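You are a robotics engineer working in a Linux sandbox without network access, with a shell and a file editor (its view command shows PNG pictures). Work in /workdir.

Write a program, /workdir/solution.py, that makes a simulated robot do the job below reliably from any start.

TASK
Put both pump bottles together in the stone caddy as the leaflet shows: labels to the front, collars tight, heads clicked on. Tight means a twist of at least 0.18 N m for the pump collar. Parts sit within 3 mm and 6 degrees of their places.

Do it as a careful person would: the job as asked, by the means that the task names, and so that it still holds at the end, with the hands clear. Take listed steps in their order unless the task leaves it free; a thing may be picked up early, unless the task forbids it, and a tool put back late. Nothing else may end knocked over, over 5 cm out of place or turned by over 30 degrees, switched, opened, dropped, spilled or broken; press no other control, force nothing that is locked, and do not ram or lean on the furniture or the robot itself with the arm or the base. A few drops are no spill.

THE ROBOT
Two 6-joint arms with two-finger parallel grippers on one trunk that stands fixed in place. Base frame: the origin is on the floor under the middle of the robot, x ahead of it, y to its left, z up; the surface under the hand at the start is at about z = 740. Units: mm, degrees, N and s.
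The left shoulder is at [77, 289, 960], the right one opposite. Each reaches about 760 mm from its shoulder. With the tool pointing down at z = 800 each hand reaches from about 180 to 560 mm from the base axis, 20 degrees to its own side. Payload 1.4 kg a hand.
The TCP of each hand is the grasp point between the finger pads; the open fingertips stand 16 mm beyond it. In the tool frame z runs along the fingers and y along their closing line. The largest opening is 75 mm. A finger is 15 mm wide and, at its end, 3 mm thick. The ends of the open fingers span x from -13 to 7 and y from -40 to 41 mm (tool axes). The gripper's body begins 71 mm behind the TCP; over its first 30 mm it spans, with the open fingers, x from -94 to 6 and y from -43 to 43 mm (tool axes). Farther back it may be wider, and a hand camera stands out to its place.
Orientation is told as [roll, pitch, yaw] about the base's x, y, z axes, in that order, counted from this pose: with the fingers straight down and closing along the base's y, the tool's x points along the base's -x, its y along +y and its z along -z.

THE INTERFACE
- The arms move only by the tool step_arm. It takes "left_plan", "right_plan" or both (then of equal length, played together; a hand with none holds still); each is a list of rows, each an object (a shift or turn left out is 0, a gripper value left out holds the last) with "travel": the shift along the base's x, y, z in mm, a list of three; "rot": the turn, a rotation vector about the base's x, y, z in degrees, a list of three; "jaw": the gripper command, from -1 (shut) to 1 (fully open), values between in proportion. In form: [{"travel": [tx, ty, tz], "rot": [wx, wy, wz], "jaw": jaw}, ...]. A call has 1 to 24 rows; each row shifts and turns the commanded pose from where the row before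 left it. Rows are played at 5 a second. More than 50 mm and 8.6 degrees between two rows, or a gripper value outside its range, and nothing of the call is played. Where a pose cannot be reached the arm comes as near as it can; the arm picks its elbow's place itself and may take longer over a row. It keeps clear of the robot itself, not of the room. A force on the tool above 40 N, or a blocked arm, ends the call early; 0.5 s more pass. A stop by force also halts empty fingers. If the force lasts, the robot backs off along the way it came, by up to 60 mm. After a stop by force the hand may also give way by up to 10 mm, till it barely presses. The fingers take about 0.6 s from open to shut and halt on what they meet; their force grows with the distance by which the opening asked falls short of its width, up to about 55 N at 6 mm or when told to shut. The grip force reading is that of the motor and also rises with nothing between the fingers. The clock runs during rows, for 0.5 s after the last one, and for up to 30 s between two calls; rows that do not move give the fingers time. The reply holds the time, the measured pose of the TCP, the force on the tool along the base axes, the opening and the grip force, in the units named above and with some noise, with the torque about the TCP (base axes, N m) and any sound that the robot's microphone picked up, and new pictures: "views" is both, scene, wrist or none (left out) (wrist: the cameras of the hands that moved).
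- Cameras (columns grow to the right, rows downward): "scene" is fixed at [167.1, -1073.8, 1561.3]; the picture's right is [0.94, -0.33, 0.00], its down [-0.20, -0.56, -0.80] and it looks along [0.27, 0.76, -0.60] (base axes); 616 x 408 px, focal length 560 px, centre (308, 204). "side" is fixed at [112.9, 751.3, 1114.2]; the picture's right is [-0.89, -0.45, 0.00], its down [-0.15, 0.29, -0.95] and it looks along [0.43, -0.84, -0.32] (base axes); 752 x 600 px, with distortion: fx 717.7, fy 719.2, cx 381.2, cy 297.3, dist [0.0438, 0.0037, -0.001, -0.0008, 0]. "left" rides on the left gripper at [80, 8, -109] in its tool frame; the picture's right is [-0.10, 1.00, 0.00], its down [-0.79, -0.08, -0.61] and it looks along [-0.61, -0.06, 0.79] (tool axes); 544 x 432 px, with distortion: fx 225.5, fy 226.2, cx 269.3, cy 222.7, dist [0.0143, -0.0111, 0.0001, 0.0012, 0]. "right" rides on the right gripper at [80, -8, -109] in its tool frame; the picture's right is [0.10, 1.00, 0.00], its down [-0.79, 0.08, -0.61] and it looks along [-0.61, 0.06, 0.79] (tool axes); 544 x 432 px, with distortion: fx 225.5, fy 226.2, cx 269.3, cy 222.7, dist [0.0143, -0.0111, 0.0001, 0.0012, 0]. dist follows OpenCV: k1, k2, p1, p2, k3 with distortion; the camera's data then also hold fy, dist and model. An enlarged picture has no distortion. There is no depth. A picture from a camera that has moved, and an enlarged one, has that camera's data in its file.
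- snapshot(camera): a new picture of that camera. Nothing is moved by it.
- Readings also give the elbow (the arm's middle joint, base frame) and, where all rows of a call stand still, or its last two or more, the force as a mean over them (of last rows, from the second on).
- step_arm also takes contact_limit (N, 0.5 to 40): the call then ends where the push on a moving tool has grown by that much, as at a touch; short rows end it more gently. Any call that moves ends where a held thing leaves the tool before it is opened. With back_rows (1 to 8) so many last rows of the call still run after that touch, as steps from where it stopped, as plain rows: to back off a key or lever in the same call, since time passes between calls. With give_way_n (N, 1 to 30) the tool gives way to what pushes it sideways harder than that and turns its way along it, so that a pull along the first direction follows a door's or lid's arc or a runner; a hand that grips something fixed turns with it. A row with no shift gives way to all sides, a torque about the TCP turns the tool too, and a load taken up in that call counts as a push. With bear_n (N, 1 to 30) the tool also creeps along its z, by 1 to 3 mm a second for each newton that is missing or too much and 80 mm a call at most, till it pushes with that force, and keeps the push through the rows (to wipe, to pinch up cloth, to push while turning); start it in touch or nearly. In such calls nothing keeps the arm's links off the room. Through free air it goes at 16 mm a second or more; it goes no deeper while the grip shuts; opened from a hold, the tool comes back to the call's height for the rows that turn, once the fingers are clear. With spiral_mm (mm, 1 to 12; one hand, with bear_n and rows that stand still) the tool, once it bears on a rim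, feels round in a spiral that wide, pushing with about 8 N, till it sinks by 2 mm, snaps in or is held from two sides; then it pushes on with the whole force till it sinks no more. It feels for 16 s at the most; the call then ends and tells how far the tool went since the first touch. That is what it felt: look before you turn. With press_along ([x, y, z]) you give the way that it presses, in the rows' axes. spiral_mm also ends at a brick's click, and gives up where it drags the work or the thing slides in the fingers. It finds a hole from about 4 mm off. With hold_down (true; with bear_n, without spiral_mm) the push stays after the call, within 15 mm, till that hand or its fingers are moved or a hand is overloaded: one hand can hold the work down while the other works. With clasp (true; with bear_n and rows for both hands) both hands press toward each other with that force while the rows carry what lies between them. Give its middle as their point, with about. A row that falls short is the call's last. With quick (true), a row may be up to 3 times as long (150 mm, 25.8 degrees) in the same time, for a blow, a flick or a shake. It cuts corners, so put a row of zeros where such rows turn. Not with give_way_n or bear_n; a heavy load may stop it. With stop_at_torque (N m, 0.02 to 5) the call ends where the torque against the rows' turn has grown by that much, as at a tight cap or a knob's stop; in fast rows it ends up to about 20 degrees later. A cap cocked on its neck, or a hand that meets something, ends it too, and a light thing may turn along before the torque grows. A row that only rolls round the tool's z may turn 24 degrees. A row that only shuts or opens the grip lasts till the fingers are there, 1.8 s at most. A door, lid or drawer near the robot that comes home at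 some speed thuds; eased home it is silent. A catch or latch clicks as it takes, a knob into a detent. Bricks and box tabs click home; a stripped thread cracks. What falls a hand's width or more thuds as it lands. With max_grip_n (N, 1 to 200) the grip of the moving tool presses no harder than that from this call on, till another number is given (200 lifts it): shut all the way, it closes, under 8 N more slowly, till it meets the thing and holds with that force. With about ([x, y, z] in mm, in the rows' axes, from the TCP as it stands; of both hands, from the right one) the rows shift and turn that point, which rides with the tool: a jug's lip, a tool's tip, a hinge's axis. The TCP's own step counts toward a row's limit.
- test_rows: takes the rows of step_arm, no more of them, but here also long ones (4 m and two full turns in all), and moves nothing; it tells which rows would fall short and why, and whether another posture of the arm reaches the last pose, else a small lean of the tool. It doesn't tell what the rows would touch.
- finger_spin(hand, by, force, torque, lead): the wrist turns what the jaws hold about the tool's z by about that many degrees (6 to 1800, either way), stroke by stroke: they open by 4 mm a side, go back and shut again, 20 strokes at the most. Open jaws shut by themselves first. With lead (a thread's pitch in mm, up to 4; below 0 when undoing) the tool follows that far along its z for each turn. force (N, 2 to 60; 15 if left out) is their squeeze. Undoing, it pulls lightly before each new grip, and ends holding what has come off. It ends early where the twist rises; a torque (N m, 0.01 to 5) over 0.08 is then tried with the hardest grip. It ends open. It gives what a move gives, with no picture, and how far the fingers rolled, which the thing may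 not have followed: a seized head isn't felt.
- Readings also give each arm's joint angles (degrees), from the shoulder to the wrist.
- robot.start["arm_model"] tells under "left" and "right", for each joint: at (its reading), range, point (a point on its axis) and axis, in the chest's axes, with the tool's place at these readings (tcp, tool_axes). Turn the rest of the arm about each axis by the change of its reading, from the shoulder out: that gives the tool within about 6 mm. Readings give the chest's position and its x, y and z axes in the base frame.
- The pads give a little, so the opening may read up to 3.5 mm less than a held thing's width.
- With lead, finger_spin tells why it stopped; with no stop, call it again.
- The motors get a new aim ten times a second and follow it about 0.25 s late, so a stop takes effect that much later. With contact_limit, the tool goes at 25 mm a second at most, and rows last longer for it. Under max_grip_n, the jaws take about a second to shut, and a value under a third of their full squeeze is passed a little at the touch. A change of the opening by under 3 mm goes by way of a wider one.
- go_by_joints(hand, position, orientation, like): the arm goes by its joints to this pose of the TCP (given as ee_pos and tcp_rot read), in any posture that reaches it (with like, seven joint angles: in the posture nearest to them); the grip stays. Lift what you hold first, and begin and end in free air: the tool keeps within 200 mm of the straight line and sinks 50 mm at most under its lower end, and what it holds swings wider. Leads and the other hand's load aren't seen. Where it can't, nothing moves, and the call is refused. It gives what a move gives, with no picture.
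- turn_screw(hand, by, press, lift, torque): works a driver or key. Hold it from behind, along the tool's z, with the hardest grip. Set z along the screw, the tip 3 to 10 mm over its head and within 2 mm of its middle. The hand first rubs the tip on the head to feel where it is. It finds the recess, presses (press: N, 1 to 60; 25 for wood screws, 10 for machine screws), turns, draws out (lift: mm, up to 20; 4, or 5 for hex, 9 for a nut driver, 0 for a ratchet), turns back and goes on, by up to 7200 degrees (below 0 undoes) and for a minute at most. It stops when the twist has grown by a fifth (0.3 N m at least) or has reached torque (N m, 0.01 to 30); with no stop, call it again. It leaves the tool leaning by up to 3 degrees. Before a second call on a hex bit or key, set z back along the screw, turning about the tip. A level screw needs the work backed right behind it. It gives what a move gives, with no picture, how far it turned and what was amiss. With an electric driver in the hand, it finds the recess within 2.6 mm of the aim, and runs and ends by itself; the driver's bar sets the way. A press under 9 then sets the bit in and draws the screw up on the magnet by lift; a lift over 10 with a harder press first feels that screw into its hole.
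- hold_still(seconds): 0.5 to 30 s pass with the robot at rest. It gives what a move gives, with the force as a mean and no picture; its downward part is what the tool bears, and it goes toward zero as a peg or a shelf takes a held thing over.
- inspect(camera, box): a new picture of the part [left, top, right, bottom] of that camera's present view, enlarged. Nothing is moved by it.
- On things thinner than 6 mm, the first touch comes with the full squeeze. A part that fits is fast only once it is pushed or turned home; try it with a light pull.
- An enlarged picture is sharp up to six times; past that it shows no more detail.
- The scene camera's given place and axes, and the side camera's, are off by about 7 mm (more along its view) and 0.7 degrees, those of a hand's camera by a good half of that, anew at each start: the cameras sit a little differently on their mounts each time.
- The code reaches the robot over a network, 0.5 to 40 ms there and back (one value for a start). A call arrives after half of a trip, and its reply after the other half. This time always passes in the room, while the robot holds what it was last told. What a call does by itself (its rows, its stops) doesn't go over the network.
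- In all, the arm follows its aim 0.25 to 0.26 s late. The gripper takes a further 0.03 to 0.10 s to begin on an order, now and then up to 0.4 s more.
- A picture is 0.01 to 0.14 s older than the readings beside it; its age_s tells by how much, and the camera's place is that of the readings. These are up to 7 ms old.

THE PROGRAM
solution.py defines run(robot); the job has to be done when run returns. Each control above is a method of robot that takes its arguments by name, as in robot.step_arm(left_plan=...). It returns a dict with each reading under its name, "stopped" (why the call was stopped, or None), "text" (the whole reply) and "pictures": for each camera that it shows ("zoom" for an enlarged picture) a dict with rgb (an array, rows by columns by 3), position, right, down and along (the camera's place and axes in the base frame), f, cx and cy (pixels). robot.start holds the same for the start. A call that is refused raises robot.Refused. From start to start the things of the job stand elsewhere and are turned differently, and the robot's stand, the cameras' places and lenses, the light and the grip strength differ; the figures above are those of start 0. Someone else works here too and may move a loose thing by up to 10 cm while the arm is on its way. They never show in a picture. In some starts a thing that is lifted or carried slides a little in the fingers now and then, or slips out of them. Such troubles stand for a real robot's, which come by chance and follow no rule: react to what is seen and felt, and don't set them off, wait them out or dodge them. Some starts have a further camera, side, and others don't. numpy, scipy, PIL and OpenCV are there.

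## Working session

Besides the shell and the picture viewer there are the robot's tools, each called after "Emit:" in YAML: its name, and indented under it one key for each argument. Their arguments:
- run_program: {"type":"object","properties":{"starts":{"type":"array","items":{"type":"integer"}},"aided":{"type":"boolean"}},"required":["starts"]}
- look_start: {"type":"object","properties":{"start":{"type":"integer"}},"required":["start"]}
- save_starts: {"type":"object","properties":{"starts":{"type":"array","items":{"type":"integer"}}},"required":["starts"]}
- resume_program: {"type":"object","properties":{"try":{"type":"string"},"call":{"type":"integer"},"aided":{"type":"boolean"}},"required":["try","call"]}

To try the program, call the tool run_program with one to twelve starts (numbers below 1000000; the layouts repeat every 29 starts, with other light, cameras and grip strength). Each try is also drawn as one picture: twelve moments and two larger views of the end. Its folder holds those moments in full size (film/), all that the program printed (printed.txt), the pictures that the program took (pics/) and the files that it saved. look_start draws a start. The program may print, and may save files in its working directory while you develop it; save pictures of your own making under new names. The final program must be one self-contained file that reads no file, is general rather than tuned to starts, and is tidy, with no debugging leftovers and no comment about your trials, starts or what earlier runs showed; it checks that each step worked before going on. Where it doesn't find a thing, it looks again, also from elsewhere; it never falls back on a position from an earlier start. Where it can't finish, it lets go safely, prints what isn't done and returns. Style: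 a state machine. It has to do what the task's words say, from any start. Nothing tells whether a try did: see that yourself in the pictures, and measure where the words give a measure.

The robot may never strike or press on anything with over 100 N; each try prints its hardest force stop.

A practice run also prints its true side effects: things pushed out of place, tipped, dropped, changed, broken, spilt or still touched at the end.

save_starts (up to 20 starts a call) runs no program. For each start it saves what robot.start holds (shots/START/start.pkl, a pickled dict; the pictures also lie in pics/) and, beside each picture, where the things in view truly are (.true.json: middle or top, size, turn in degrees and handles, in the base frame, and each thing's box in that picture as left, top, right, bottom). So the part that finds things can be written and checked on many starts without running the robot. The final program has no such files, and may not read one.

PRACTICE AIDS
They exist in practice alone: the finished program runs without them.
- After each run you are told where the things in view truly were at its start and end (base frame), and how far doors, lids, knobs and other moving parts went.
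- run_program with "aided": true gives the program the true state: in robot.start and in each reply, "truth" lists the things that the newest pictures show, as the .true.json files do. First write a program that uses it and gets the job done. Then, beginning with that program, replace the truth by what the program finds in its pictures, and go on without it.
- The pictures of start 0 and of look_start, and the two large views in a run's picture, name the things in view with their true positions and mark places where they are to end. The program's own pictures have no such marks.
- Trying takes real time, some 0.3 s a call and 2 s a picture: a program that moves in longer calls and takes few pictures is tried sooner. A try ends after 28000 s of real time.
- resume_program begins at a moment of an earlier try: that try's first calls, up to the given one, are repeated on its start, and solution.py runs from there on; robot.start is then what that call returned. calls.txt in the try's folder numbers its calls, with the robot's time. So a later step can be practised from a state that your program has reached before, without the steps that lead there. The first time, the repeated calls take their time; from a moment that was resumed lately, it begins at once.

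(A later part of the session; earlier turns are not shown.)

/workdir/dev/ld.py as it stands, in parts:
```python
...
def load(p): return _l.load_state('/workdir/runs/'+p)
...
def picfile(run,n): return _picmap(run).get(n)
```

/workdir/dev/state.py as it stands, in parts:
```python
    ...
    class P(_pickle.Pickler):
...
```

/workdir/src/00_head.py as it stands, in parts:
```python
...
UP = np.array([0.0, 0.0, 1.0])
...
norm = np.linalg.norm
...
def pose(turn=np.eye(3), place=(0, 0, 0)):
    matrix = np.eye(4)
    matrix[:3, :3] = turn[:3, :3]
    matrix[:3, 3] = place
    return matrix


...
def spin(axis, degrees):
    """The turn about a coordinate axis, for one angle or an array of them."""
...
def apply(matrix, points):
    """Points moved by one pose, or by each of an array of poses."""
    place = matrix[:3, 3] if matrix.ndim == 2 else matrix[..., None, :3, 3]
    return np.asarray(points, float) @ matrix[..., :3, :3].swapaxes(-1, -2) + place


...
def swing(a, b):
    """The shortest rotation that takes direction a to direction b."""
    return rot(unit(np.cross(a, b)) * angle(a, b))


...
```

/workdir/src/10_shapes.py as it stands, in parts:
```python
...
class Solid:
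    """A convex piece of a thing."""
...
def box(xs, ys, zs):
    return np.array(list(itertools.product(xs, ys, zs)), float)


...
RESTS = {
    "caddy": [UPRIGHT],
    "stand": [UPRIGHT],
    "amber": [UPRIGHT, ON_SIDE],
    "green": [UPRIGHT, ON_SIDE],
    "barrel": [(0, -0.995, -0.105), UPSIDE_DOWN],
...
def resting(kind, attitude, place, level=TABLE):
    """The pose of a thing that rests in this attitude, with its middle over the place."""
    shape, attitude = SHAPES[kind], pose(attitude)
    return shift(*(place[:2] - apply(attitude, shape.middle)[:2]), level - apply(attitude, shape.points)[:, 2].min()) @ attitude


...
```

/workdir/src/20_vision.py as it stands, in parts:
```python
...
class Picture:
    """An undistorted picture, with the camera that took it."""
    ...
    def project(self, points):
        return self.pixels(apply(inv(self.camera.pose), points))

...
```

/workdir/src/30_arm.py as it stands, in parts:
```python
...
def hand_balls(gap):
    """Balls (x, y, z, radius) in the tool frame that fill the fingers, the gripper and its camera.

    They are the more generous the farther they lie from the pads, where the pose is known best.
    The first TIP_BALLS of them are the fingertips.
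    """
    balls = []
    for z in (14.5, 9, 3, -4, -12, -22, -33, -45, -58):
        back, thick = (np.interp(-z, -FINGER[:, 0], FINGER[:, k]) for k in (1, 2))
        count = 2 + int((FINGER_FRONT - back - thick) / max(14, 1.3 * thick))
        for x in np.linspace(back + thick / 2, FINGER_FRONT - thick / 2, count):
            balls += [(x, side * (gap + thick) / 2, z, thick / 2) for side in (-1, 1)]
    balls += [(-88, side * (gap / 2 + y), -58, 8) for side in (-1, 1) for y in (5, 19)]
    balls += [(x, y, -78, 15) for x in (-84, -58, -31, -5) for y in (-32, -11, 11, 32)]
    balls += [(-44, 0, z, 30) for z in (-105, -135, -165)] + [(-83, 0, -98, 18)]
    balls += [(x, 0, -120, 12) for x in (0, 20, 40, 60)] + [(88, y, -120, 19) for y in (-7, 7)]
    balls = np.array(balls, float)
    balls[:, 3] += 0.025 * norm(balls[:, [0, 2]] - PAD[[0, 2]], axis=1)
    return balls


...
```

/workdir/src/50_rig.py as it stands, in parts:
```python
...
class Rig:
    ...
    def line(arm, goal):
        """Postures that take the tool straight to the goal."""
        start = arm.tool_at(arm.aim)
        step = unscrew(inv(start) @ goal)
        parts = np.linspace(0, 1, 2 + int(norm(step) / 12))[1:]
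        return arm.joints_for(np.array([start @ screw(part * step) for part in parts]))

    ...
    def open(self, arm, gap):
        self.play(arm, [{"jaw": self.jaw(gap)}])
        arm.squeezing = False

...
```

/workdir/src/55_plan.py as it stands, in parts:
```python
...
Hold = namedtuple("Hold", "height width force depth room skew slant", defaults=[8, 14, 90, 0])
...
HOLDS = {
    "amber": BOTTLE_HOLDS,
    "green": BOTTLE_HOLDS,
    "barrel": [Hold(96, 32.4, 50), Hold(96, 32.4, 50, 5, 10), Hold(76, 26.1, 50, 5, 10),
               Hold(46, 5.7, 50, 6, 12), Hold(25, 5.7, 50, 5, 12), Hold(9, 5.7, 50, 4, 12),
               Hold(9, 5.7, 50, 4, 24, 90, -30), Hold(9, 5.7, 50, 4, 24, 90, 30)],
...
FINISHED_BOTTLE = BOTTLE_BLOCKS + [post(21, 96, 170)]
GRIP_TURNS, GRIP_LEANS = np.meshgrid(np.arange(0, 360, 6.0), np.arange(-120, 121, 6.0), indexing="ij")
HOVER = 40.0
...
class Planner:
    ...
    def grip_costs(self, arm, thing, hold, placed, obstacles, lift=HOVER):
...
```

```bash
cd /workdir && W=200 dev/R 025_start17 158 166 'rows|SETB|barrel at|==' ; W=200 dev/R 025_start17 205 214 'rows|SETB|barrel at|==|fit'; sed -n '165,166p;213p' runs/025_start17/calls.txt | cut -c1-600
```

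```text
[158 t145 c36] right 3 rows [ -0. 0.3 -25.1] -> [611.3 16.3 773.7] F [ 3.4 2.5 -0.1] T [-0.03, 0.02, -0.05] gap 45.9 0.1 
[159 t145 c36] barrel at [643.3 58. 751.6] tilt 84.1 yaw -28.3 TRUE d=[ 3.3 2. -0.4] tilt 84 yaw -29.0
[160 t146 c36] right 1 rows [ 1.9 -1.3 -2. ] -> [614. 15.9 772.6] F [ 8.1 3.5 -1.6] T [-0.02, 0.07, -0.07] gap 45.9 0.1 
[160 t146 c36] == grasp
[161 t147 c36] right 1 rows [0 0 0] {'max_grip_n': 50} -> [613.6 15.6 771.9] F [-0.8 0.3 -0.5] T [0.06, -0.04, 0.01] gap 31.3 49.7 
[162 t148 c36] right 4 rows [ 0.3 -0.4 40. ] -> [614.4 15.4 811.4] F [10.4 4.7 -2.2] T [-0.02, -0.01, 0.0] gap 31.3 49.6 
[163 t148 c36] barrel at [644.5 57.1 791.6] tilt 84.6 yaw -30.0 TRUE d=[5.5 2.1 1.6] tilt 83 yaw -30.0
[163 t148 c36] == carry
[164 t154 c36] right 24 rows [ 19. -412.4 162.8] -> [ 631.5 -398.8 973.9] F [ 6.7 -1.4 0.2] T [0.0, 0.08, -0.08] gap 0.0 39.0 | heard: thud
[165 t154 c36] right 10 rows [-218.4 -72.4 -168.7] -> [ 630.3 -399.9 971.5] F [-0.7 -0.2 -1.3] T [0.01, -0.02, 0.0] gap 0.0 38.8 STOP stopped in row 2 (right hand): the held thing left the tool; the c
[165 t154 c36] SETBACK carry the right arm was stopped: stopped in row 2 (right hand): the held thing left the tool; the commanded pose is now the measured one
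[165 t154 c36] == recover
[166 t155 c36] right 1 rows [0 0 0] -> [ 630.3 -399.8 971.5] F [-1.9 0.2 -1.5] T [0.02, 0.01, 0.01] gap 0.0 38.2 
[205 t189 c42] right 16 rows [314. 105.6 -70.6] -> [ 772.9 -316.5 792.7] F [-3.9 -0.9 1.8] T [-0.06, 0.1, -0.03] gap 17.2 0.0 
[206 t189 c42] fit 131 right barrel m0.90 s1.00 x2 step [ 0.2 1.6 -4.2 0.6 -1.1 0. ] scale 3.4
[206 t189 c42] barrel at [ 813.1 -322.4 751.8] tilt 84.4 yaw 166.3 TRUE d=[2.1 0.6 0.8] tilt 84 yaw 168.0
[207 t190 c42] right 2 rows [ 7.9 -7.9 -6.6] -> [ 780.4 -323.6 786.6] F [-7. 0. 2.3] T [0.02, -0.02, 0.03] gap 17.2 0.0 
[208 t190 c42] fit 132 right barrel m0.92 s1.00 x16 step [-1.6 -0.4 -3.4 -0.1 0.2 0.1] scale 4.0
[208 t190 c42] barrel at [ 813.5 -324.1 751.8] tilt 84.5 yaw 166.2 TRUE d=[ 2.5 -1.1 0.8] tilt 84 yaw 168.0
[209 t191 c42] right 2 rows [ 5.5 -5.3 -4.9] -> [ 785.8 -330.5 782. ] F [-6.8 0.1 3.1] T [-0.02, -0.02, 0.0] gap 17.2 0.1 
[210 t192 c42] right 1 rows [-0.4 0.6 -0.7] -> [ 784.8 -330.2 780.9] F [-4.9 0.2 1.4] T [-0.03, 0.0, 0.0] gap 17.2 0.0 
[211 t193 c42] right 1 rows [ 0. 0.4 -0.3] -> [ 785.2 -329.5 781.7] F [-5.7 -0.5 1.7] T [-0.02, -0.02, 0.01] gap 17.2 0.0 
[212 t193 c42] right 1 rows [-0.1 0.1 -0.6] -> [ 785.2 -329.5 781.8] F [-5.8 -0.5 2. ] T [-0.02, 0.0, -0.02] gap 17.2 0.1 
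[213 t195 c42] right 3 rows [13.4 -5.8 -9.2] -> [ 799.6 -333.7 781.7] F [ 5. 0.5 -3.7] T [-0.01, 0.1, -0.03] gap 17.2 0.0 STOP stopped in row 3 (right hand): the force on the tool passed its limit at 
[213 t195 c42] SETBACK approach the right arm was stopped: stopped in row 3 (right hand): the force on the tool passed its limit at 40 N (the readings are from after the stop); the commanded pose is n
[213 t195 c42] == recover
[214 t196 c42] right 1 rows [0 0 0] -> [ 799.5 -333.8 781.2] F [-1.6 0.4 -1.3] T [0.0, -0.04, -0.02] gap 17.2 0.0 | stops so far: 1, the hardest at 40 N
165 154.5 s step_arm
166 155.2 s step_arm
213 194.8 s step_arm
```

View /workdir/runs/025_start17/film.png

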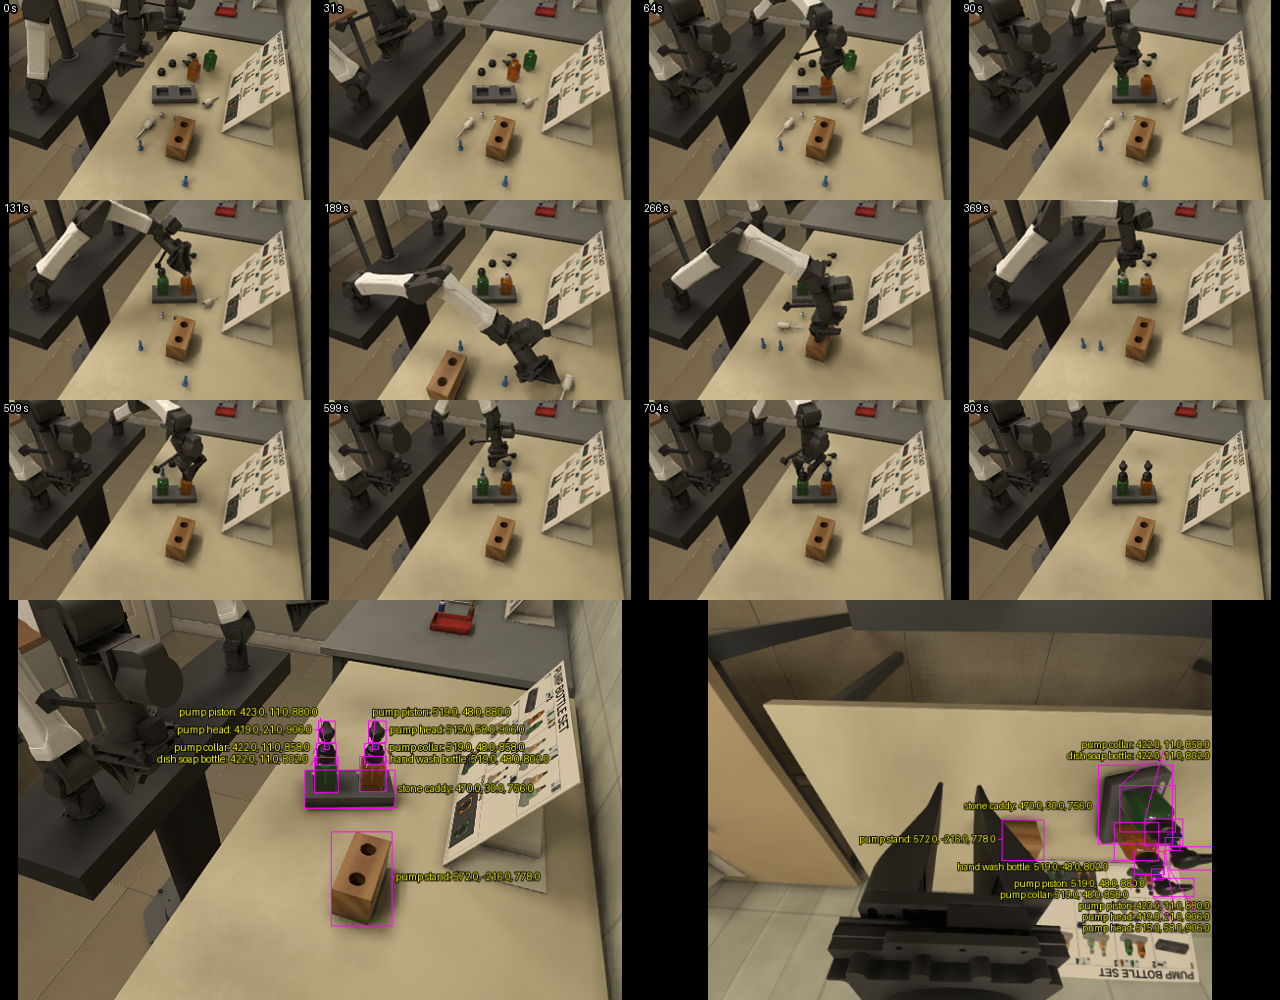

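```bash
cd /workdir && W=150 dev/R 025_start16 335 400 'MOVE|12 rows|SETB|collar at|piston at|SEAT' | cut -c1-150 | awk '!/collar at|piston at/ || ++n%1==0' | head -60
```

```text
[335 t336 c64] piston at [420. -53.3 881.1] tilt 0.3 yaw 90.6 TRUE d=[-3. -4.3 1.1] tilt 0 yaw -29.0
[336 t336 c64] piston at [420. -53.2 880.8] tilt 0.3 yaw 90.7 TRUE d=[-3. -4.2 0.8] tilt 0 yaw -29.0
[336 t336 c64] SEAT piston [ 0.8 -0.2 108.6 -0.3 -0.2 -80.3] tilt 0.34 False
[336 t336 c65] MOVE collar amber right hold 0 cost 0.67 final True lean 24.0 from [410. 55. 755.] to [523. -70.] pick [ 45. 52. 81. 24. -8. -20.]
[337 t341 c65] right 12 rows [ -8.2 107.7 -137.1] -> [414. 62. 805.2] F [1. 0. 1.4] T [-0.02, 0.04, -0.02] gap 55.8 0.0 
[338 t341 c65] collar at [409. 55.6 754.7] tilt 0.0 yaw 11.5 TRUE d=[-4. -3.4 -0.3] tilt 0 yaw 20.0
[341 t343 c65] collar at [408.8 55.2 754.7] tilt 0.0 yaw 11.2 TRUE d=[-4.2 -3.8 -0.3] tilt 0 yaw 20.0
[346 t347 c65] collar at [408.8 55. 794.2] tilt 0.4 yaw 11.2 TRUE d=[-3.2 -4. 0.2] tilt 0 yaw 20.0
[348 t351 c65] collar at [522.1 -68.8 940.3] tilt 0.6 yaw -39.2 TRUE d=[-3.9 -3.8 0.3] tilt 1 yaw -31.0
[350 t352 c66] piston at [523.5 -70.7 880.3] tilt 0.3 yaw 169.9 TRUE d=[-2.5 -3.7 0.3] tilt 0 yaw 92.0
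[350 t352 c66] collar at [522.5 -69.9 935.3] tilt 0.3 yaw -39.4 TRUE d=[-3.5 -4.9 0.3] tilt 0 yaw -31.0
[353 t354 c66] collar at [522.5 -71. 898.7] tilt 0.2 yaw -39.5 TRUE d=[-3.5 -5. 1.7] tilt 1 yaw -31.0
[354 t354 c66] collar at [522.6 -70.8 898.4] tilt 0.1 yaw -39.5 TRUE d=[-3.4 -4.8 0.4] tilt 1 yaw -31.0
[356 t358 c66] right 12 rows [ 0.3 0.3 -8.8] -> [524.9 -63.5 892.3] F [0. 0.4 1.3] T [-0.01, -0.01, 0.03] gap 41.1 28.5 
[357 t361 c66] right 12 rows [ 0.1 0.7 -9. ] -> [524.3 -62.9 883.3] F [1.6 1.3 1.4] T [0.01, 0.03, -0.02] gap 41.1 29.8 
[358 t364 c66] right 12 rows [ 0. 0.2 -9. ] -> [524.8 -62.4 877.4] F [2.5 0.6 6.4] T [-0.07, 0.13, -0.01] gap 41.1 29.1 
[360 t365 c66] piston at [523.8 -69.9 880.4] tilt 0.2 yaw 170.2 TRUE d=[-3.2 -4.9 0.4] tilt 2 yaw 91.0
[360 t365 c66] collar at [523.3 -70. 878. ] tilt 0.3 yaw -39.1 TRUE d=[-4.7 -5. 1. ] tilt 0 yaw -30.0
[361 t365 c67] collar at [523.8 -70. 877.9] tilt 0.3 yaw -39.1 TRUE d=[-4.2 -5. 0.9] tilt 0 yaw -30.0
[363 t369 c67] right 12 rows [ 0.1 0.2 -9.2] -> [525.5 -60.8 877. ] F [1.7 0.1 8.4] T [-0.04, 0.19, 0.05] gap 41.1 28.9 
[365 t370 c67] piston at [524. -69.8 880.5] tilt 0.1 yaw 170.3 TRUE d=[-3. -4.8 -0.5] tilt 5 yaw 93.0
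[365 t370 c67] collar at [524.4 -69.3 878.1] tilt 0.3 yaw -39.4 TRUE d=[-3.6 -5.3 1.1] tilt 1 yaw -31.0
[368 t374 c67] right 12 rows [ 0.3 0.1 -9. ] -> [525.6 -61.1 877. ] F [0.5 0.5 7.2] T [0.0, 0.2, 0.04] gap 41.1 28.9 
[370 t375 c68] piston at [524.1 -69.7 880.5] tilt 0.1 yaw 170.6 TRUE d=[-2.9 -5.7 -0.5] tilt 6 yaw 93.0
[370 t375 c68] collar at [524.8 -69.5 878.4] tilt 0.2 yaw -39.4 TRUE d=[-3.2 -5.5 0.4] tilt 1 yaw -31.0
[371 t375 c68] collar at [524.8 -69.4 878.7] tilt 0.7 yaw -39.5 TRUE d=[-3.2 -5.4 0.7] tilt 1 yaw -31.0
[374 t380 c68] right 12 rows [ 0.2 0.1 -8.7] -> [526.3 -60.6 876.8] F [0.4 0.6 9. ] T [0.04, 0.17, 0.0] gap 41.1 29.2 
[376 t381 c68] piston at [524.4 -69.5 880.6] tilt 0.2 yaw 170.8 TRUE d=[-2.6 -5.5 -0.4] tilt 5 yaw 93.0
[376 t381 c68] collar at [524.3 -69.5 878.1] tilt 0.0 yaw -39.5 TRUE d=[-3.7 -5.5 0.1] tilt 1 yaw -31.0
[381 t387 c69] right 12 rows [-0.1 0.3 -9.1] -> [526.3 -60.2 876.8] F [2.3 2.2 9.9] T [0.02, 0.16, -0.03] gap 41.1 28.9 
[381 t387 c69] SETBACK insert the collar does not go in
[391 t389 c70] collar at [524.6 -68.3 931.4] tilt 0.8 yaw -39.5 TRUE d=[-3.4 -5.3 0.4] tilt 1 yaw -31.0
[391 t389 c70] MOVE collar amber right hold 0 cost 0.01 final True lean 25.54 from [525. -68. 931.] to [523. -70.] pick [28. 46. 51. 58. 6. 12.]
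[393 t392 c70] collar at [523.2 -69.5 936.1] tilt 0.2 yaw -49.0 TRUE d=[-3.8 -4.5 0.1] tilt 0 yaw -40.0
[395 t393 c70] piston at [523.3 -70.6 880.6] tilt 0.2 yaw 170.6 TRUE d=[-2.7 -4.6 0.6] tilt 0 yaw 93.0
[395 t393 c70] collar at [522.5 -71. 932.2] tilt 0.6 yaw -49.2 TRUE d=[-3.5 -5. 1.2] tilt 1 yaw -40.0
[400 t396 c70] collar at [523.5 -70.5 899.2] tilt 0.2 yaw -48.8 TRUE d=[-3.5 -6.5 1.2] tilt 0 yaw -40.0
```

```bash
cd /workdir && W=150 dev/R 025_start16 353 372 'fit' ; W=150 dev/R 025_start16 400 412 'rows|SEAT'
```

```text
[353 t354 c66] fit 305 right amber m0.00 s0.00 x0 step [0. 0. 0. 0. 0. 0.] scale 5.6
[353 t354 c66] fit 306 right piston m0.00 s0.00 x0 step [0. 0. 0. 0. 0. 0.] scale 7.0
[353 t354 c66] fit 307 right collar m0.90 s0.67 x0 step [-0. -0.1 0.1 0.1 -0. -0. ] scale 7.5
[354 t354 c66] fit 308 side amber m0.73 s0.23 x0 step [0.7 0.4 0.4 0. 0. 0.1] scale 4.0
[354 t354 c66] fit 309 side piston m0.85 s0.12 x0 step [-0.4 -0.3 -0.1 0. 0. 0.1] scale 4.0
[354 t354 c66] fit 310 side collar m0.83 s0.31 x0 step [ 0.2 -1.2 -0.1 0.1 0. 0. ] scale 4.1
[360 t365 c66] fit 311 right amber m0.95 s0.12 x1 step [ 0.1 -0.2 0.1 0.2 0.1 -0. ] scale 5.2
[360 t365 c66] fit 312 right piston m0.88 s0.28 x3 step [-0.4 -1.3 0.3 0.3 -0.1 0.2] scale 6.7
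[360 t365 c66] fit 313 right collar m0.85 s0.57 x0 step [-0. -0.1 0.1 0.1 -0. 0. ] scale 6.6
[361 t365 c66] fit 314 side amber m0.83 s0.32 x0 step [0.3 0.4 0.3 0. 0. 0.1] scale 3.9
[361 t365 c66] fit 315 side piston m0.89 s0.15 x1 step [-0.1 0.5 0.3 -0. -0.1 0.3] scale 4.0
[361 t365 c67] fit 316 side collar m0.77 s0.25 x1 step [ 0.6 1.5 -0.3 0.1 0.1 0.1] scale 4.0
[365 t370 c67] fit 317 right amber m0.89 s0.12 x0 step [ 0.2 -0.1 0.4 -0.1 -0. -0. ] scale 5.3
[365 t370 c67] fit 318 right piston m0.60 s0.29 x5 step [ 0.4 -0.3 0.8 0.2 -0.1 -0.1] scale 6.8
[365 t370 c67] fit 319 right collar m0.88 s0.57 x0 step [-0.1 -0.2 0.1 -0. 0.1 -0. ] scale 6.7
[366 t370 c67] fit 320 side amber m0.83 s0.32 x0 step [0.3 0.4 0.2 0. 0. 0. ] scale 3.9
[366 t370 c67] fit 321 side piston m0.85 s0.14 x2 step [-1.2 -1. -0.5 -0. -0.1 0.3] scale 4.0
[366 t370 c67] fit 322 side collar m0.44 s0.25 x1 step [ 0.4 1.5 -0.2 -0.1 0.1 0. ] scale 4.0
[370 t375 c67] fit 323 right amber m0.90 s0.11 x1 step [-0.1 0.3 -0. -0.1 -0.1 0.1] scale 5.3
[370 t375 c68] fit 324 right piston m0.63 s0.28 x1 step [ 0.1 -0.2 0.2 0.2 -0.1 0.1] scale 6.8
[370 t375 c68] fit 325 right collar m0.86 s0.57 x0 step [-0.1 -0.1 0. -0.3 0.1 -0.1] scale 6.7
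[371 t375 c68] fit 326 side amber m0.85 s0.32 x0 step [0.3 0.4 0.2 0. 0. 0. ] scale 3.9
[371 t375 c68] fit 327 side piston m0.74 s0.15 x1 step [-0.6 -0.4 -0.2 0. -0.1 -0.1] scale 4.0
[371 t375 c68] fit 328 side collar m0.96 s0.24 x2 step [-0. 0.8 0.3 -0.6 0.3 -0. ] scale 4.0
[402 t397 c70] right 1 rows [ 0.6 -0.1 -2.8] -> [524.8 -63.2 901.9] F [-4.4 -2.2 -0.6] T [-0.01, -0.02, -0.01] gap 41.1 29.1 
[403 t400 c70] right 12 rows [ 0.1 0.2 -9.3] -> [525.4 -62.1 893.1] F [ 1.1 -0.3 0.4] T [0.06, 0.01, -0.03] gap 41.1 28.8 
[404 t403 c70] right 12 rows [-0.1 0.7 -9. ] -> [525.1 -61.9 884.7] F [ 0.5 -1. 0.4] T [0.0, 0.04, 0.01] gap 41.1 29.3 
[405 t406 c70] right 12 rows [ 0. 0.2 -9. ] -> [524.4 -61.5 877.4] F [3.8 2. 5.8] T [0.06, 0.14, 0.0] gap 41.1 28.6 
[406 t407 c70] right 2 rows [-0. -0.2 9.4] -> [525.2 -61.7 883.9] F [-3.8 -2.5 -1.9] T [-0.01, -0.03, -0.02] gap 41.1 29.2 
[409 t408 c71] right 1 rows [-0.6 0.4 -3.1] -> [523.9 -61.8 881.6] F [0.9 0.2 0.9] T [0.01, 0.02, 0.02] gap 41.1 29.8 
[410 t409 c71] right 1 rows [ 0.2 0. -0.4] -> [524.4 -61.6 880.8] F [-4.4 -1.7 -1.2] T [-0.02, -0.02, -0.02] gap 41.1 29.2 
[411 t412 c71] right 12 rows [ 0. 0.1 -9.1] -> [523.6 -62. 871.2] F [0.5 0.3 0. ] T [0.0, 0.07, 0.01] gap 41.1 28.8 
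[412 t415 c71] right 12 rows [ 0. 0. -2.9] -> [524.5 -61.6 869.6] F [2.5 0.9 2.2] T [0.02, 0.03, 0.03] gap 41.1 29.5 
```

```bash
cd /workdir && cat dev/lib.py | head -40; cat > tmp/s.py <<'E'
from dev.ld import *
import json
ims=[]
for run,st,call in (('025_start8','184_recover',184),('024_start4','216_choose',216),('025_start15','366_recover',366),('025_start15','366_recover',365)):
    try: job=load(f'{run}/st/{st}.pkl')
    except Exception as e: print(e);continue
    f=picfile(run,call);d=json.load(open(f+'.json'));d['rgb']=cv2.imread(f+'.png')[...,::-1]
    cam=min(job.scene.fixed_cameras,key=lambda c:norm(c.pose[:3,3]-d['position']))
    p=Picture(cam,d);im=p.rgb[...,::-1].copy();arm=job.arm
    print(arm.camera.local[:3,3],arm.mount[:3,3])
    s=Solid(box((-15,15),(-15,15),(-25,0)))
    for e in s.edges:
        a,b=p.project(apply(arm.camera.pose,e)).round().astype(int);cv2.line(im,tuple(a),tuple(b),(0,255,0),1)
    ims.append(cv2.resize(im,(752,600)))
cv2.imwrite('tmp/a.png',np.vstack([np.hstack(ims[:2]),np.hstack(ims[-2:])]))
E
export OMP_NUM_THREADS=1 OPENBLAS_NUM_THREADS=1; python -m tmp.s
```

```text
import glob as _g
for _f in sorted(_g.glob('/workdir/src/*.py')): exec(compile(open(_f).read(),_f,'exec'))
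np.set_printoptions(precision=2,suppress=True,linewidth=200)
def true_pose(k,t):
    T=shift(*t['centre'][:2],740)@spin(Z,t['yaw'])
    if k=='head': T=T@shift(y=10.5)
    if k=='barrel':
        T=spin(Z,t['yaw'])@spin(X,84);low=apply(T,SHAPES['barrel'].points)[:,2].min();m=apply(T,SHAPES['barrel'].middle)
        T=shift(t['centre'][0]-m[0],t['centre'][1]-m[1],TABLE-low)@T
    return T
[  79.09  -12.46 -105.68] [  79.64   -7.01 -108.98]
[  78.16   -9.7  -103.08] [  80.     -7.48 -108.89]
[  80.45   -5.12 -106.62] [  79.41   -8.18 -108.99]
[  80.45   -5.12 -106.62] [  79.41   -8.18 -108.99]
```

View /workdir/tmp/a.png

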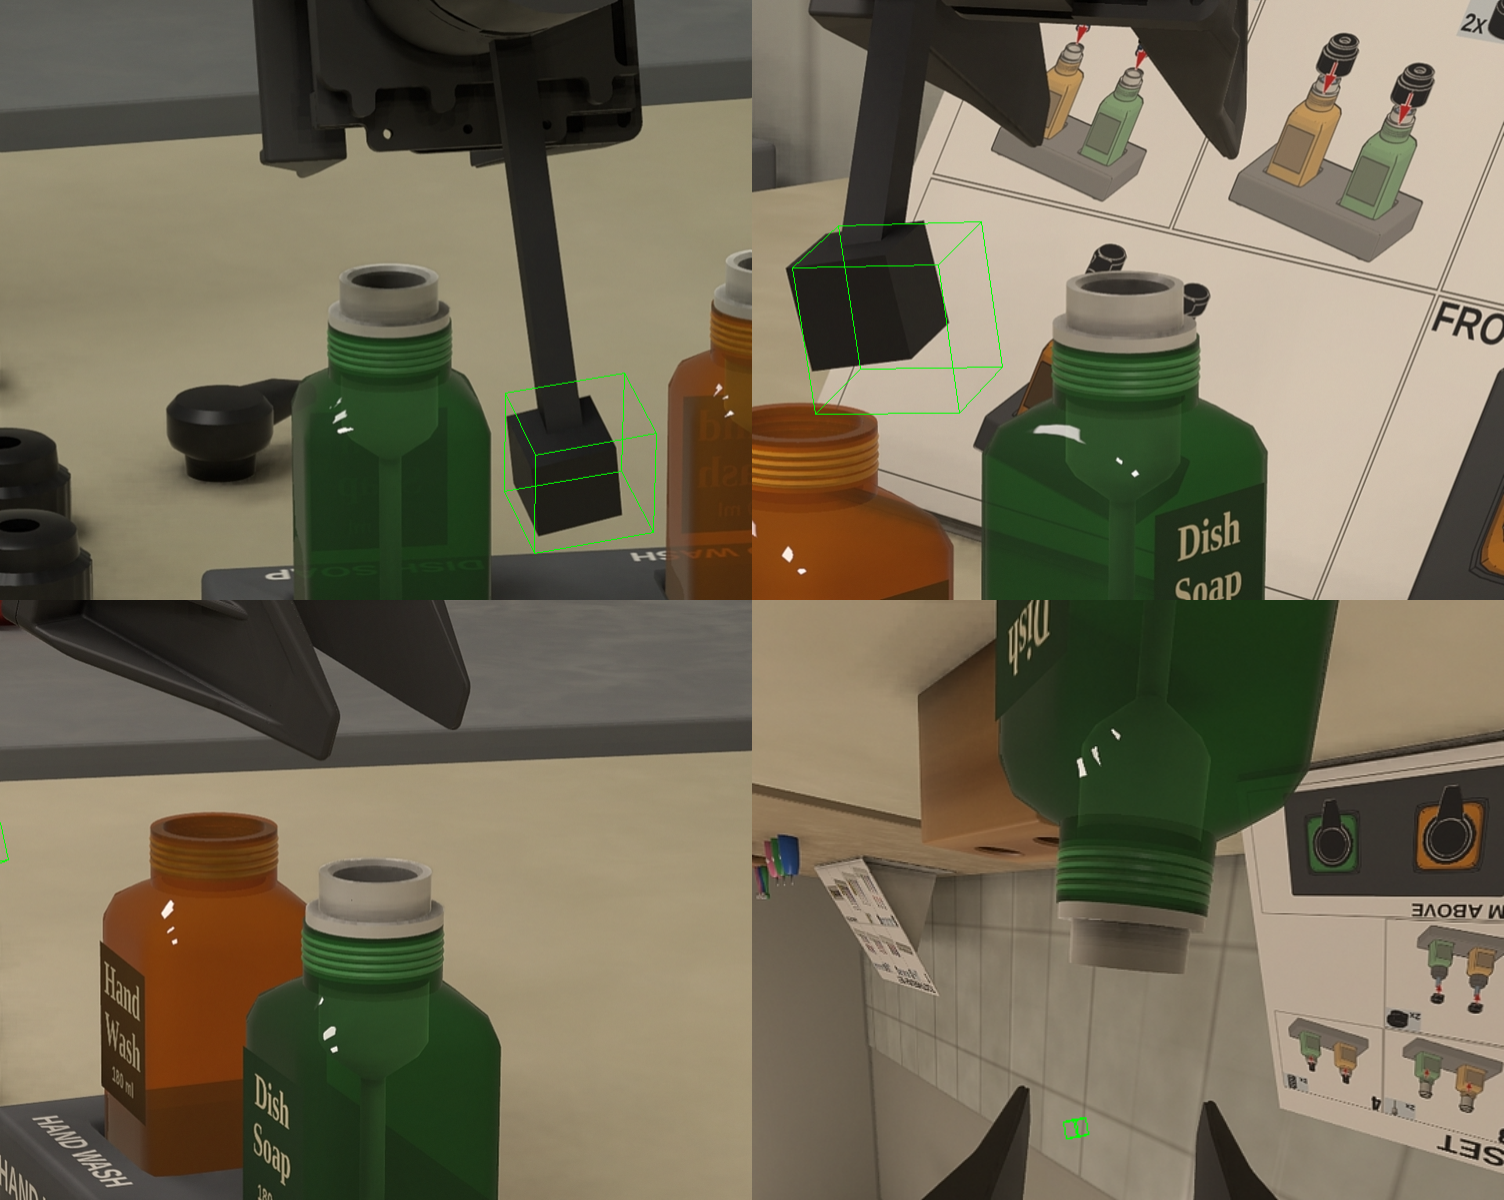

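```bash
cd /workdir && cat > tmp/s.py <<'E'
from dev.ld import *
import json
ims=[]
for run,st,call in (('025_start8','184_recover',184),('024_start4','216_choose',216)):
    job=load(f'{run}/st/{st}.pkl')
    f=picfile(run,call);d=json.load(open(f+'.json'));d['rgb']=cv2.imread(f+'.png')[...,::-1]
    cam=min(job.scene.fixed_cameras,key=lambda c:norm(c.pose[:3,3]-d['position']))
    p=Picture(cam,d);im=cv2.convertScaleAbs(p.rgb[...,::-1].copy(),alpha=1.6);arm=job.arm
    s=Solid(box((-11,11),(-11,11),(-25,-3)))
    for e in s.edges:
        a,b=p.project(apply(arm.tool.pose@arm.mount,e)).round().astype(int);cv2.line(im,tuple(a),tuple(b),(0,255,0),1)
    print(apply(arm.mount,[0,0,-14]))
    c=p.project(apply(arm.tool.pose@arm.mount,[0,0,-14])).astype(int).clip(130,[620,470])
    ims.append(cv2.resize(im[c[1]-130:c[1]+130,c[0]-130:c[0]+130],(400,400)))
cv2.imwrite('tmp/a.png',np.hstack(ims))
E
export OMP_NUM_THREADS=1 OPENBLAS_NUM_THREADS=1; python -m tmp.s
```

```text
[  88.17   -7.84 -120.06]
[  88.54   -8.34 -119.95]
```

View /workdir/tmp/a.png

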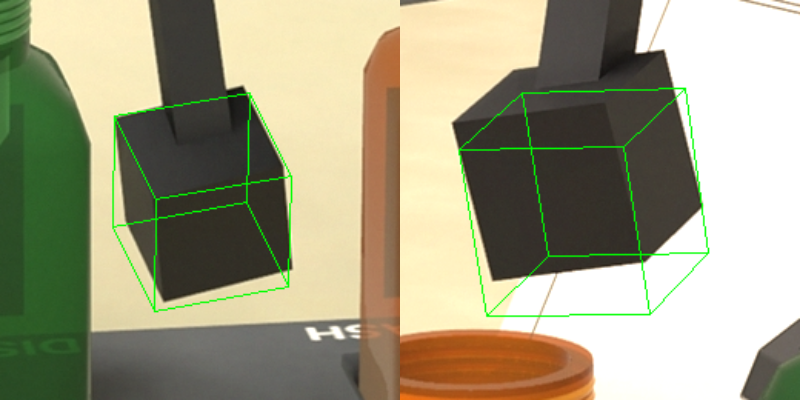

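```bash
cd /workdir && cat > tmp/s.py <<'E'
from dev.sub import *
sub('src/30_arm.py','''    balls += [(x, 0, -120, 12) for x in (0, 20, 40, 60)] + [(88, y, -120, 19) for y in (-7, 7)]
''','''    balls += [(x, 0, -120, 12) for x in (0, 20, 40, 60)]
    balls += [(88 + x, y, z - 120, 7.5) for x, z in ((8, 1), (-1, 8), (-8, -1), (1, -8)) for y in (-13, 0, 13)]
''')
sub('src/55_plan.py','np.arange(-120, 121, 6.0), indexing','np.r_[-120:121:6, 56, 58, 63], indexing')
E
python -m tmp.s; cat > tmp/reach.py <<'E'
from dev.ld import *
import dev.lib as L
job=load(f'025_start18/st/141_choose.pkl');P=job.planner;S=job.scene
for t in S.things: t.trust=0
arm=S.arms[1];S.arms=[arm];b=arm.base.pose[:3,3]
def reach(kind,down,turn,hold):
    t=next(t for t in S.things if t.kind==kind)
    lo,hi=600,800
    for _ in range(7):
        d=(lo+hi)/2
        placed=resting(kind,spin(Z,turn)@pose(swing(down,-UP)),np.array([b[0]+d,b[1]]))
        if np.isfinite(P.grip_costs(arm,t,hold,placed,[])).any(): lo=d
        else: hi=d
    return int(lo)
if __name__=='__main__':
  for kind,extra in (('spring',[Hold(23.5,16.8,10,3.5,10),Hold(22,16.8,10,4,20,90,20),Hold(22,16.8,10,4,26,90,35),Hold(22,16.8,10,4,30,90,50)]),('piston',[Hold(44,11.2,25,4,10),Hold(42,11.2,25,4,24,90,30),Hold(42,11.2,25,4,30,90,50)]),('amber',[]),('collar',[]),('head',[])):
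    print(kind,[reach(kind,RESTS[kind][0],90,h) for h in HOLDS[kind]+extra])
  for turn in range(0,181,20):
    print('barrel',turn,(spin(Z,turn-90)@pose(swing(RESTS['barrel'][0],-UP)))[:2,2],[reach('barrel',RESTS['barrel'][0],turn-90,h) for h in HOLDS['barrel']+[Hold(102,26.4,50,4,10),Hold(5,5.7,50,4,30,90,50),Hold(5,5.7,50,4,30,90,-50)]])
E
export OMP_NUM_THREADS=1 OPENBLAS_NUM_THREADS=1; time python -m tmp.reach
```

```text
spring [706, 712, 720, 723, 735, 753]
piston [723, 732, 734, 746, 762]
amber [770, 773]
collar [685, 706]
head [717, 717]
barrel 0 [-0.99 -0.  ] [728, 750, 729, 600, 657, 642, 651, 653, 756, 600, 600]
barrel 20 [-0.93 -0.34] [743, 760, 737, 650, 692, 671, 662, 634, 789, 600, 626]
barrel 40 [-0.76 -0.64] [731, 756, 740, 703, 710, 689, 667, 603, 793, 600, 656]
barrel 60 [-0.5  -0.86] [690, 728, 718, 735, 731, 690, 671, 606, 779, 600, 673]
barrel 80 [-0.17 -0.98] [660, 709, 706, 743, 734, 693, 675, 632, 764, 600, 681]
barrel 100 [ 0.17 -0.98] [657, 701, 703, 750, 751, 712, 685, 651, 743, 600, 690]
barrel 120 [ 0.5  -0.86] [650, 685, 695, 753, 740, 728, 717, 656, 725, 634, 710]
barrel 140 [ 0.76 -0.64] [642, 665, 682, 731, 732, 735, 725, 660, 685, 639, 714]
barrel 160 [ 0.93 -0.34] [623, 631, 651, 687, 704, 717, 703, 676, 631, 656, 692]
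barrel 180 [ 0.99 -0.  ] [600, 600, 615, 645, 665, 682, 675, 673, 600, 659, 660]
real	0m4.661s
user	0m4.390s
sys	0m0.252s
```

```bash
cd /workdir && sed -i 's/np.r_\[-120:121:6, 56, 58, 63\]/np.r_[-156:157:6, 56, 58, 63]/' src/55_plan.py; export OMP_NUM_THREADS=1 OPENBLAS_NUM_THREADS=1; time python -m tmp.reach
```

```text
spring [706, 712, 720, 723, 735, 753]
piston [723, 732, 734, 746, 762]
amber [770, 773]
collar [685, 706]
head [717, 717]
barrel 0 [-0.99 -0.  ] [728, 750, 729, 600, 657, 642, 651, 653, 756, 600, 600]
barrel 20 [-0.93 -0.34] [743, 760, 737, 650, 692, 671, 662, 634, 789, 600, 626]
barrel 40 [-0.76 -0.64] [731, 756, 740, 703, 710, 689, 667, 603, 793, 600, 656]
barrel 60 [-0.5  -0.86] [690, 728, 718, 735, 731, 690, 671, 606, 779, 600, 673]
barrel 80 [-0.17 -0.98] [660, 709, 706, 743, 734, 693, 675, 632, 764, 600, 681]
barrel 100 [ 0.17 -0.98] [657, 701, 703, 750, 751, 712, 685, 651, 743, 600, 690]
barrel 120 [ 0.5  -0.86] [667, 700, 709, 753, 740, 732, 717, 656, 731, 634, 712]
barrel 140 [ 0.76 -0.64] [673, 693, 709, 740, 745, 750, 732, 670, 703, 639, 735]
barrel 160 [ 0.93 -0.34] [662, 671, 690, 718, 735, 751, 742, 725, 670, 673, 745]
barrel 180 [ 0.99 -0.  ] [643, 664, 684, 693, 714, 729, 748, 748, 657, 726, 726]
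real	0m5.455s
user	0m5.157s
sys	0m0.296s
```

```bash
cd /workdir && W=160 dev/R 025_start15 420 451 'rows|SETB|barrel at|MOVE|right barrel m0.[6-9]' | head -40
```

```text
[420 t362 c66] fit 229 right barrel m0.89 s0.94 x0 step [ 0.2 1.3 0.3 1. -0.1 -0.1] scale 3.0
[420 t362 c66] barrel at [ 584.3 -209.4 928.7] tilt 2.5 yaw 50.8 TRUE d=[ 3.3 -2.4 -0.3] tilt 2 yaw 61.0
[421 t363 c66] right 2 rows [ 2.3 -1.9 -4.4] -> [ 588.2 -206.1 960.2] F [0.6 0.1 2.3] T [0.01, 0.04, 0.02] gap 30.9 54.9 
[422 t363 c66] fit 232 right barrel m0.95 s0.93 x0 step [ 0.1 -0. -0. -0. -0.1 -0. ] scale 3.2
[422 t363 c66] barrel at [ 589.2 -211.4 923.4] tilt 0.3 yaw 50.6 TRUE d=[ 3.2 -4.4 -0.6] tilt 1 yaw 61.0
[423 t364 c66] right 1 rows [-0.3 -0.4 -2.9] -> [ 587. -207.4 957.1] F [-1.8 -0.6 0.6] T [0.0, -0.03, -0.01] gap 30.9 54.6 
[424 t366 c66] right 6 rows [ 0. 0.2 -65.7] -> [ 587.8 -212.3 915.5] F [-3.9 0.5 13.9] T [0.04, 0.25, 0.09] gap 30.9 54.4 
[425 t366 c66] fit 235 right barrel m0.87 s0.68 x1 step [ 0.4 1.8 0.4 1. -0.2 -0.2] scale 2.9
[425 t366 c66] barrel at [ 590.2 -218. 880.5] tilt 3.9 yaw 47.0 TRUE d=[ 4.2 -6. -2.5] tilt 4 yaw 57.0
[428 t367 c67] right 2 rows [ 1. 2.7 -14.6] -> [ 590.1 -213.6 913.6] F [-4.2 -1.7 18.6] T [-0.06, 0.29, 0.12] gap 30.9 55.1 
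[429 t368 c67] right 2 rows [ -1. 2.8 -10.8] -> [ 591.9 -215.6 911.4] F [-4.4 -1.2 21.9] T [-0.26, 0.14, -0.03] gap 30.9 55.2 
[430 t369 c67] right 2 rows [ -1.7 3.6 -10. ] -> [ 592.1 -214.2 907.9] F [-5. -2.3 23.8] T [-0.17, 0.13, 0.01] gap 30.9 55.0 
[431 t370 c67] right 2 rows [-1.7 3.1 -8.5] -> [ 592.1 -213.8 904.1] F [-3.5 -1.1 26.6] T [-0.25, 0.24, -0.05] gap 30.9 54.7 
[432 t373 c67] right 12 rows [ -1.6 2.9 -15.9] -> [ 601.9 -203.4 899.1] F [-3.9 -1.8 31.6] T [-0.29, 0.19, 0.09] gap 30.3 54.8 
[433 t374 c67] right 3 rows [ 0.1 -0.1 27.7] -> [ 602.6 -200.7 907.6] F [ 3.1 -3.7 16.2] T [-0.38, -0.3, -0.01] gap 30.6 55.0 
[436 t374 c67] SETBACK insert the barrel is not seen where it should be
[437 t375 c67] right 1 rows [0 0 0] -> [ 602.6 -200.3 907.6] F [ 3.9 -3.1 16.9] T [-0.36, -0.21, -0.02] gap 30.6 54.7 
[438 t377 c67] right 5 rows [-1.5 -1.9 54.2] -> [ 588.4 -191.5 918.7] F [ 5.2 -0.1 -1.9] T [-0.06, -0.29, 0.03] gap 30.6 55.3 
[448 t377 c69] fit 254 right barrel m0.62 s0.75 x2 step [ 1.5 7.8 5.5 6.9 -1.4 0.4] scale 1.2
[448 t377 c69] fit 255 right barrel m0.61 s0.76 x1 step [ -1.6 -11.5 4. -4.8 0.7 0.2] scale 1.3
[448 t377 c71] fit 268 right barrel m0.61 s0.76 x1 step [ -1.6 -11.5 4. -4.8 0.7 0.2] scale 1.3
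[448 t377 c71] MOVE barrel green right hold 0 cost 3.24 final False lean 80.06 from [ 586. -194. 883.] to [ 453. -472.] pick [25. 36. 95. -6. 57. 29.]
[449 t384 c71] right 23 rows [-115.3 -176.1 -148.3] -> [ 635.6 -238.7 913.7] F [-0.2 -0.7 2.7] T [0.06, -0.15, 0.01] gap 30.4 54.5 STOP stopped in row 16 (right
[449 t384 c71] SETBACK carry the right arm was stopped: stopped in row 16 (right hand): the arm was blocked; the commanded pose is now the measured one
[450 t385 c71] right 1 rows [0 0 0] -> [ 634.6 -237.9 913.7] F [-0.8 0.1 2.5] T [0.15, -0.02, -0.05] gap 30.7 55.1 | stops so far: 1
[451 t386 c71] right 4 rows [ 0.3 15.8 36.6] -> [ 621.1 -231.6 935.1] F [-6. -1.6 -1.1] T [0.06, -0.04, 0.04] gap 30.7 54.7 | stops so far: 1
```

```bash
cd /workdir && W=130 dev/R 025_start10 0 630 'head at' | awk '{print}' | grep -E 'head at \[ ?(5[0-9][0-9]|6[0-9][0-9])\.[0-9]? +[23][0-9][0-9]\.[0-9]? +752' | cut -c1-130 | sed -n '1p;$p'; W=130 dev/R 025_start2 380 400 'collar at|MOVE' | head; W=130 dev/R 024_start1 240 262 'spring at|MOVE'| head -4; W=130 dev/R 025_start5 60 78 'spring at|MOVE'| head -4
```

```text
[12 t4 c8] head at [597.3 336.3 752.5] tilt 0.0 yaw 132.7 TRUE d=[9.3 9.3 0.5] tilt 0 yaw 133.0
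[630 t748 c76] head at [524.8 309.8 752.3] tilt 0.0 yaw 8.8 TRUE d=[1.8 4.8 0.3] tilt 0 yaw 9.0
[380 t448 c57] collar at [527. 17.2 859.3] tilt 0.7 yaw -5.5 TRUE d=[2. 5.2 1.3] tilt 0 yaw -122.0
[382 t448 c57] collar at [527.9 17. 858.8] tilt 0.6 yaw -6.1 TRUE d=[2.9 5. 0.8] tilt 0 yaw -122.0
[384 t451 c58] MOVE collar green right hold 0 cost 0.67 final True lean 24.0 from [352. 189. 755.] to [518. -86.] pick [62. 67. 50
[393 t461 c59] collar at [450.4 204.2 754.7] tilt 0.0 yaw 9.0 TRUE d=[ 3.4 6.2 -0.3] tilt 0 yaw -97.0
[396 t461 c59] collar at [450.3 204.2 754.6] tilt 0.0 yaw 8.8 TRUE d=[ 3.3 6.2 -0.4] tilt 0 yaw -97.0
[399 t461 c59] collar at [450.2 204.1 754.7] tilt 0.0 yaw 9.9 TRUE d=[ 3.2 6.1 -0.3] tilt 0 yaw -97.0
[400 t461 c60] MOVE collar green right hold 0 cost 1.21 final True lean 42.0 from [450. 204. 755.] to [518. -87.] pick [57. 71. 49
[244 t234 c32] MOVE spring green right hold 0 cost 0.35 final True lean 30.0 from [ 495. -539. 753.] to [ 614. -224.] pick [-25. 4
[255 t240 c33] spring at [ 573.6 -539.4 753. ] tilt 0.0 yaw 19.1 TRUE d=[-4.4 -3.4 0. ] tilt 0 yaw -173.0
[256 t240 c34] MOVE spring green right hold 0 cost 0.7 final True lean 30.0 from [ 392. -573. 753.] to [ 615. -224.] pick [-42. 35
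[258 t244 c34] spring at [ 391.8 -572.9 753. ] tilt 0.1 yaw 71.1 TRUE d=[-5.2 -0.9 0. ] tilt 0 yaw -63.0
[64 t34 c26] MOVE spring green right hold 0 cost 1.51 final False lean 42.0 from [ 660. -147. 753.] to [ 441. -516.] pick [ 11. 68
[75 t43 c30] spring at [ 659.3 -144.2 753. ] tilt 0.1 yaw 10.2 TRUE d=[-2.7 -7.2 0. ] tilt 0 yaw 104.0
```

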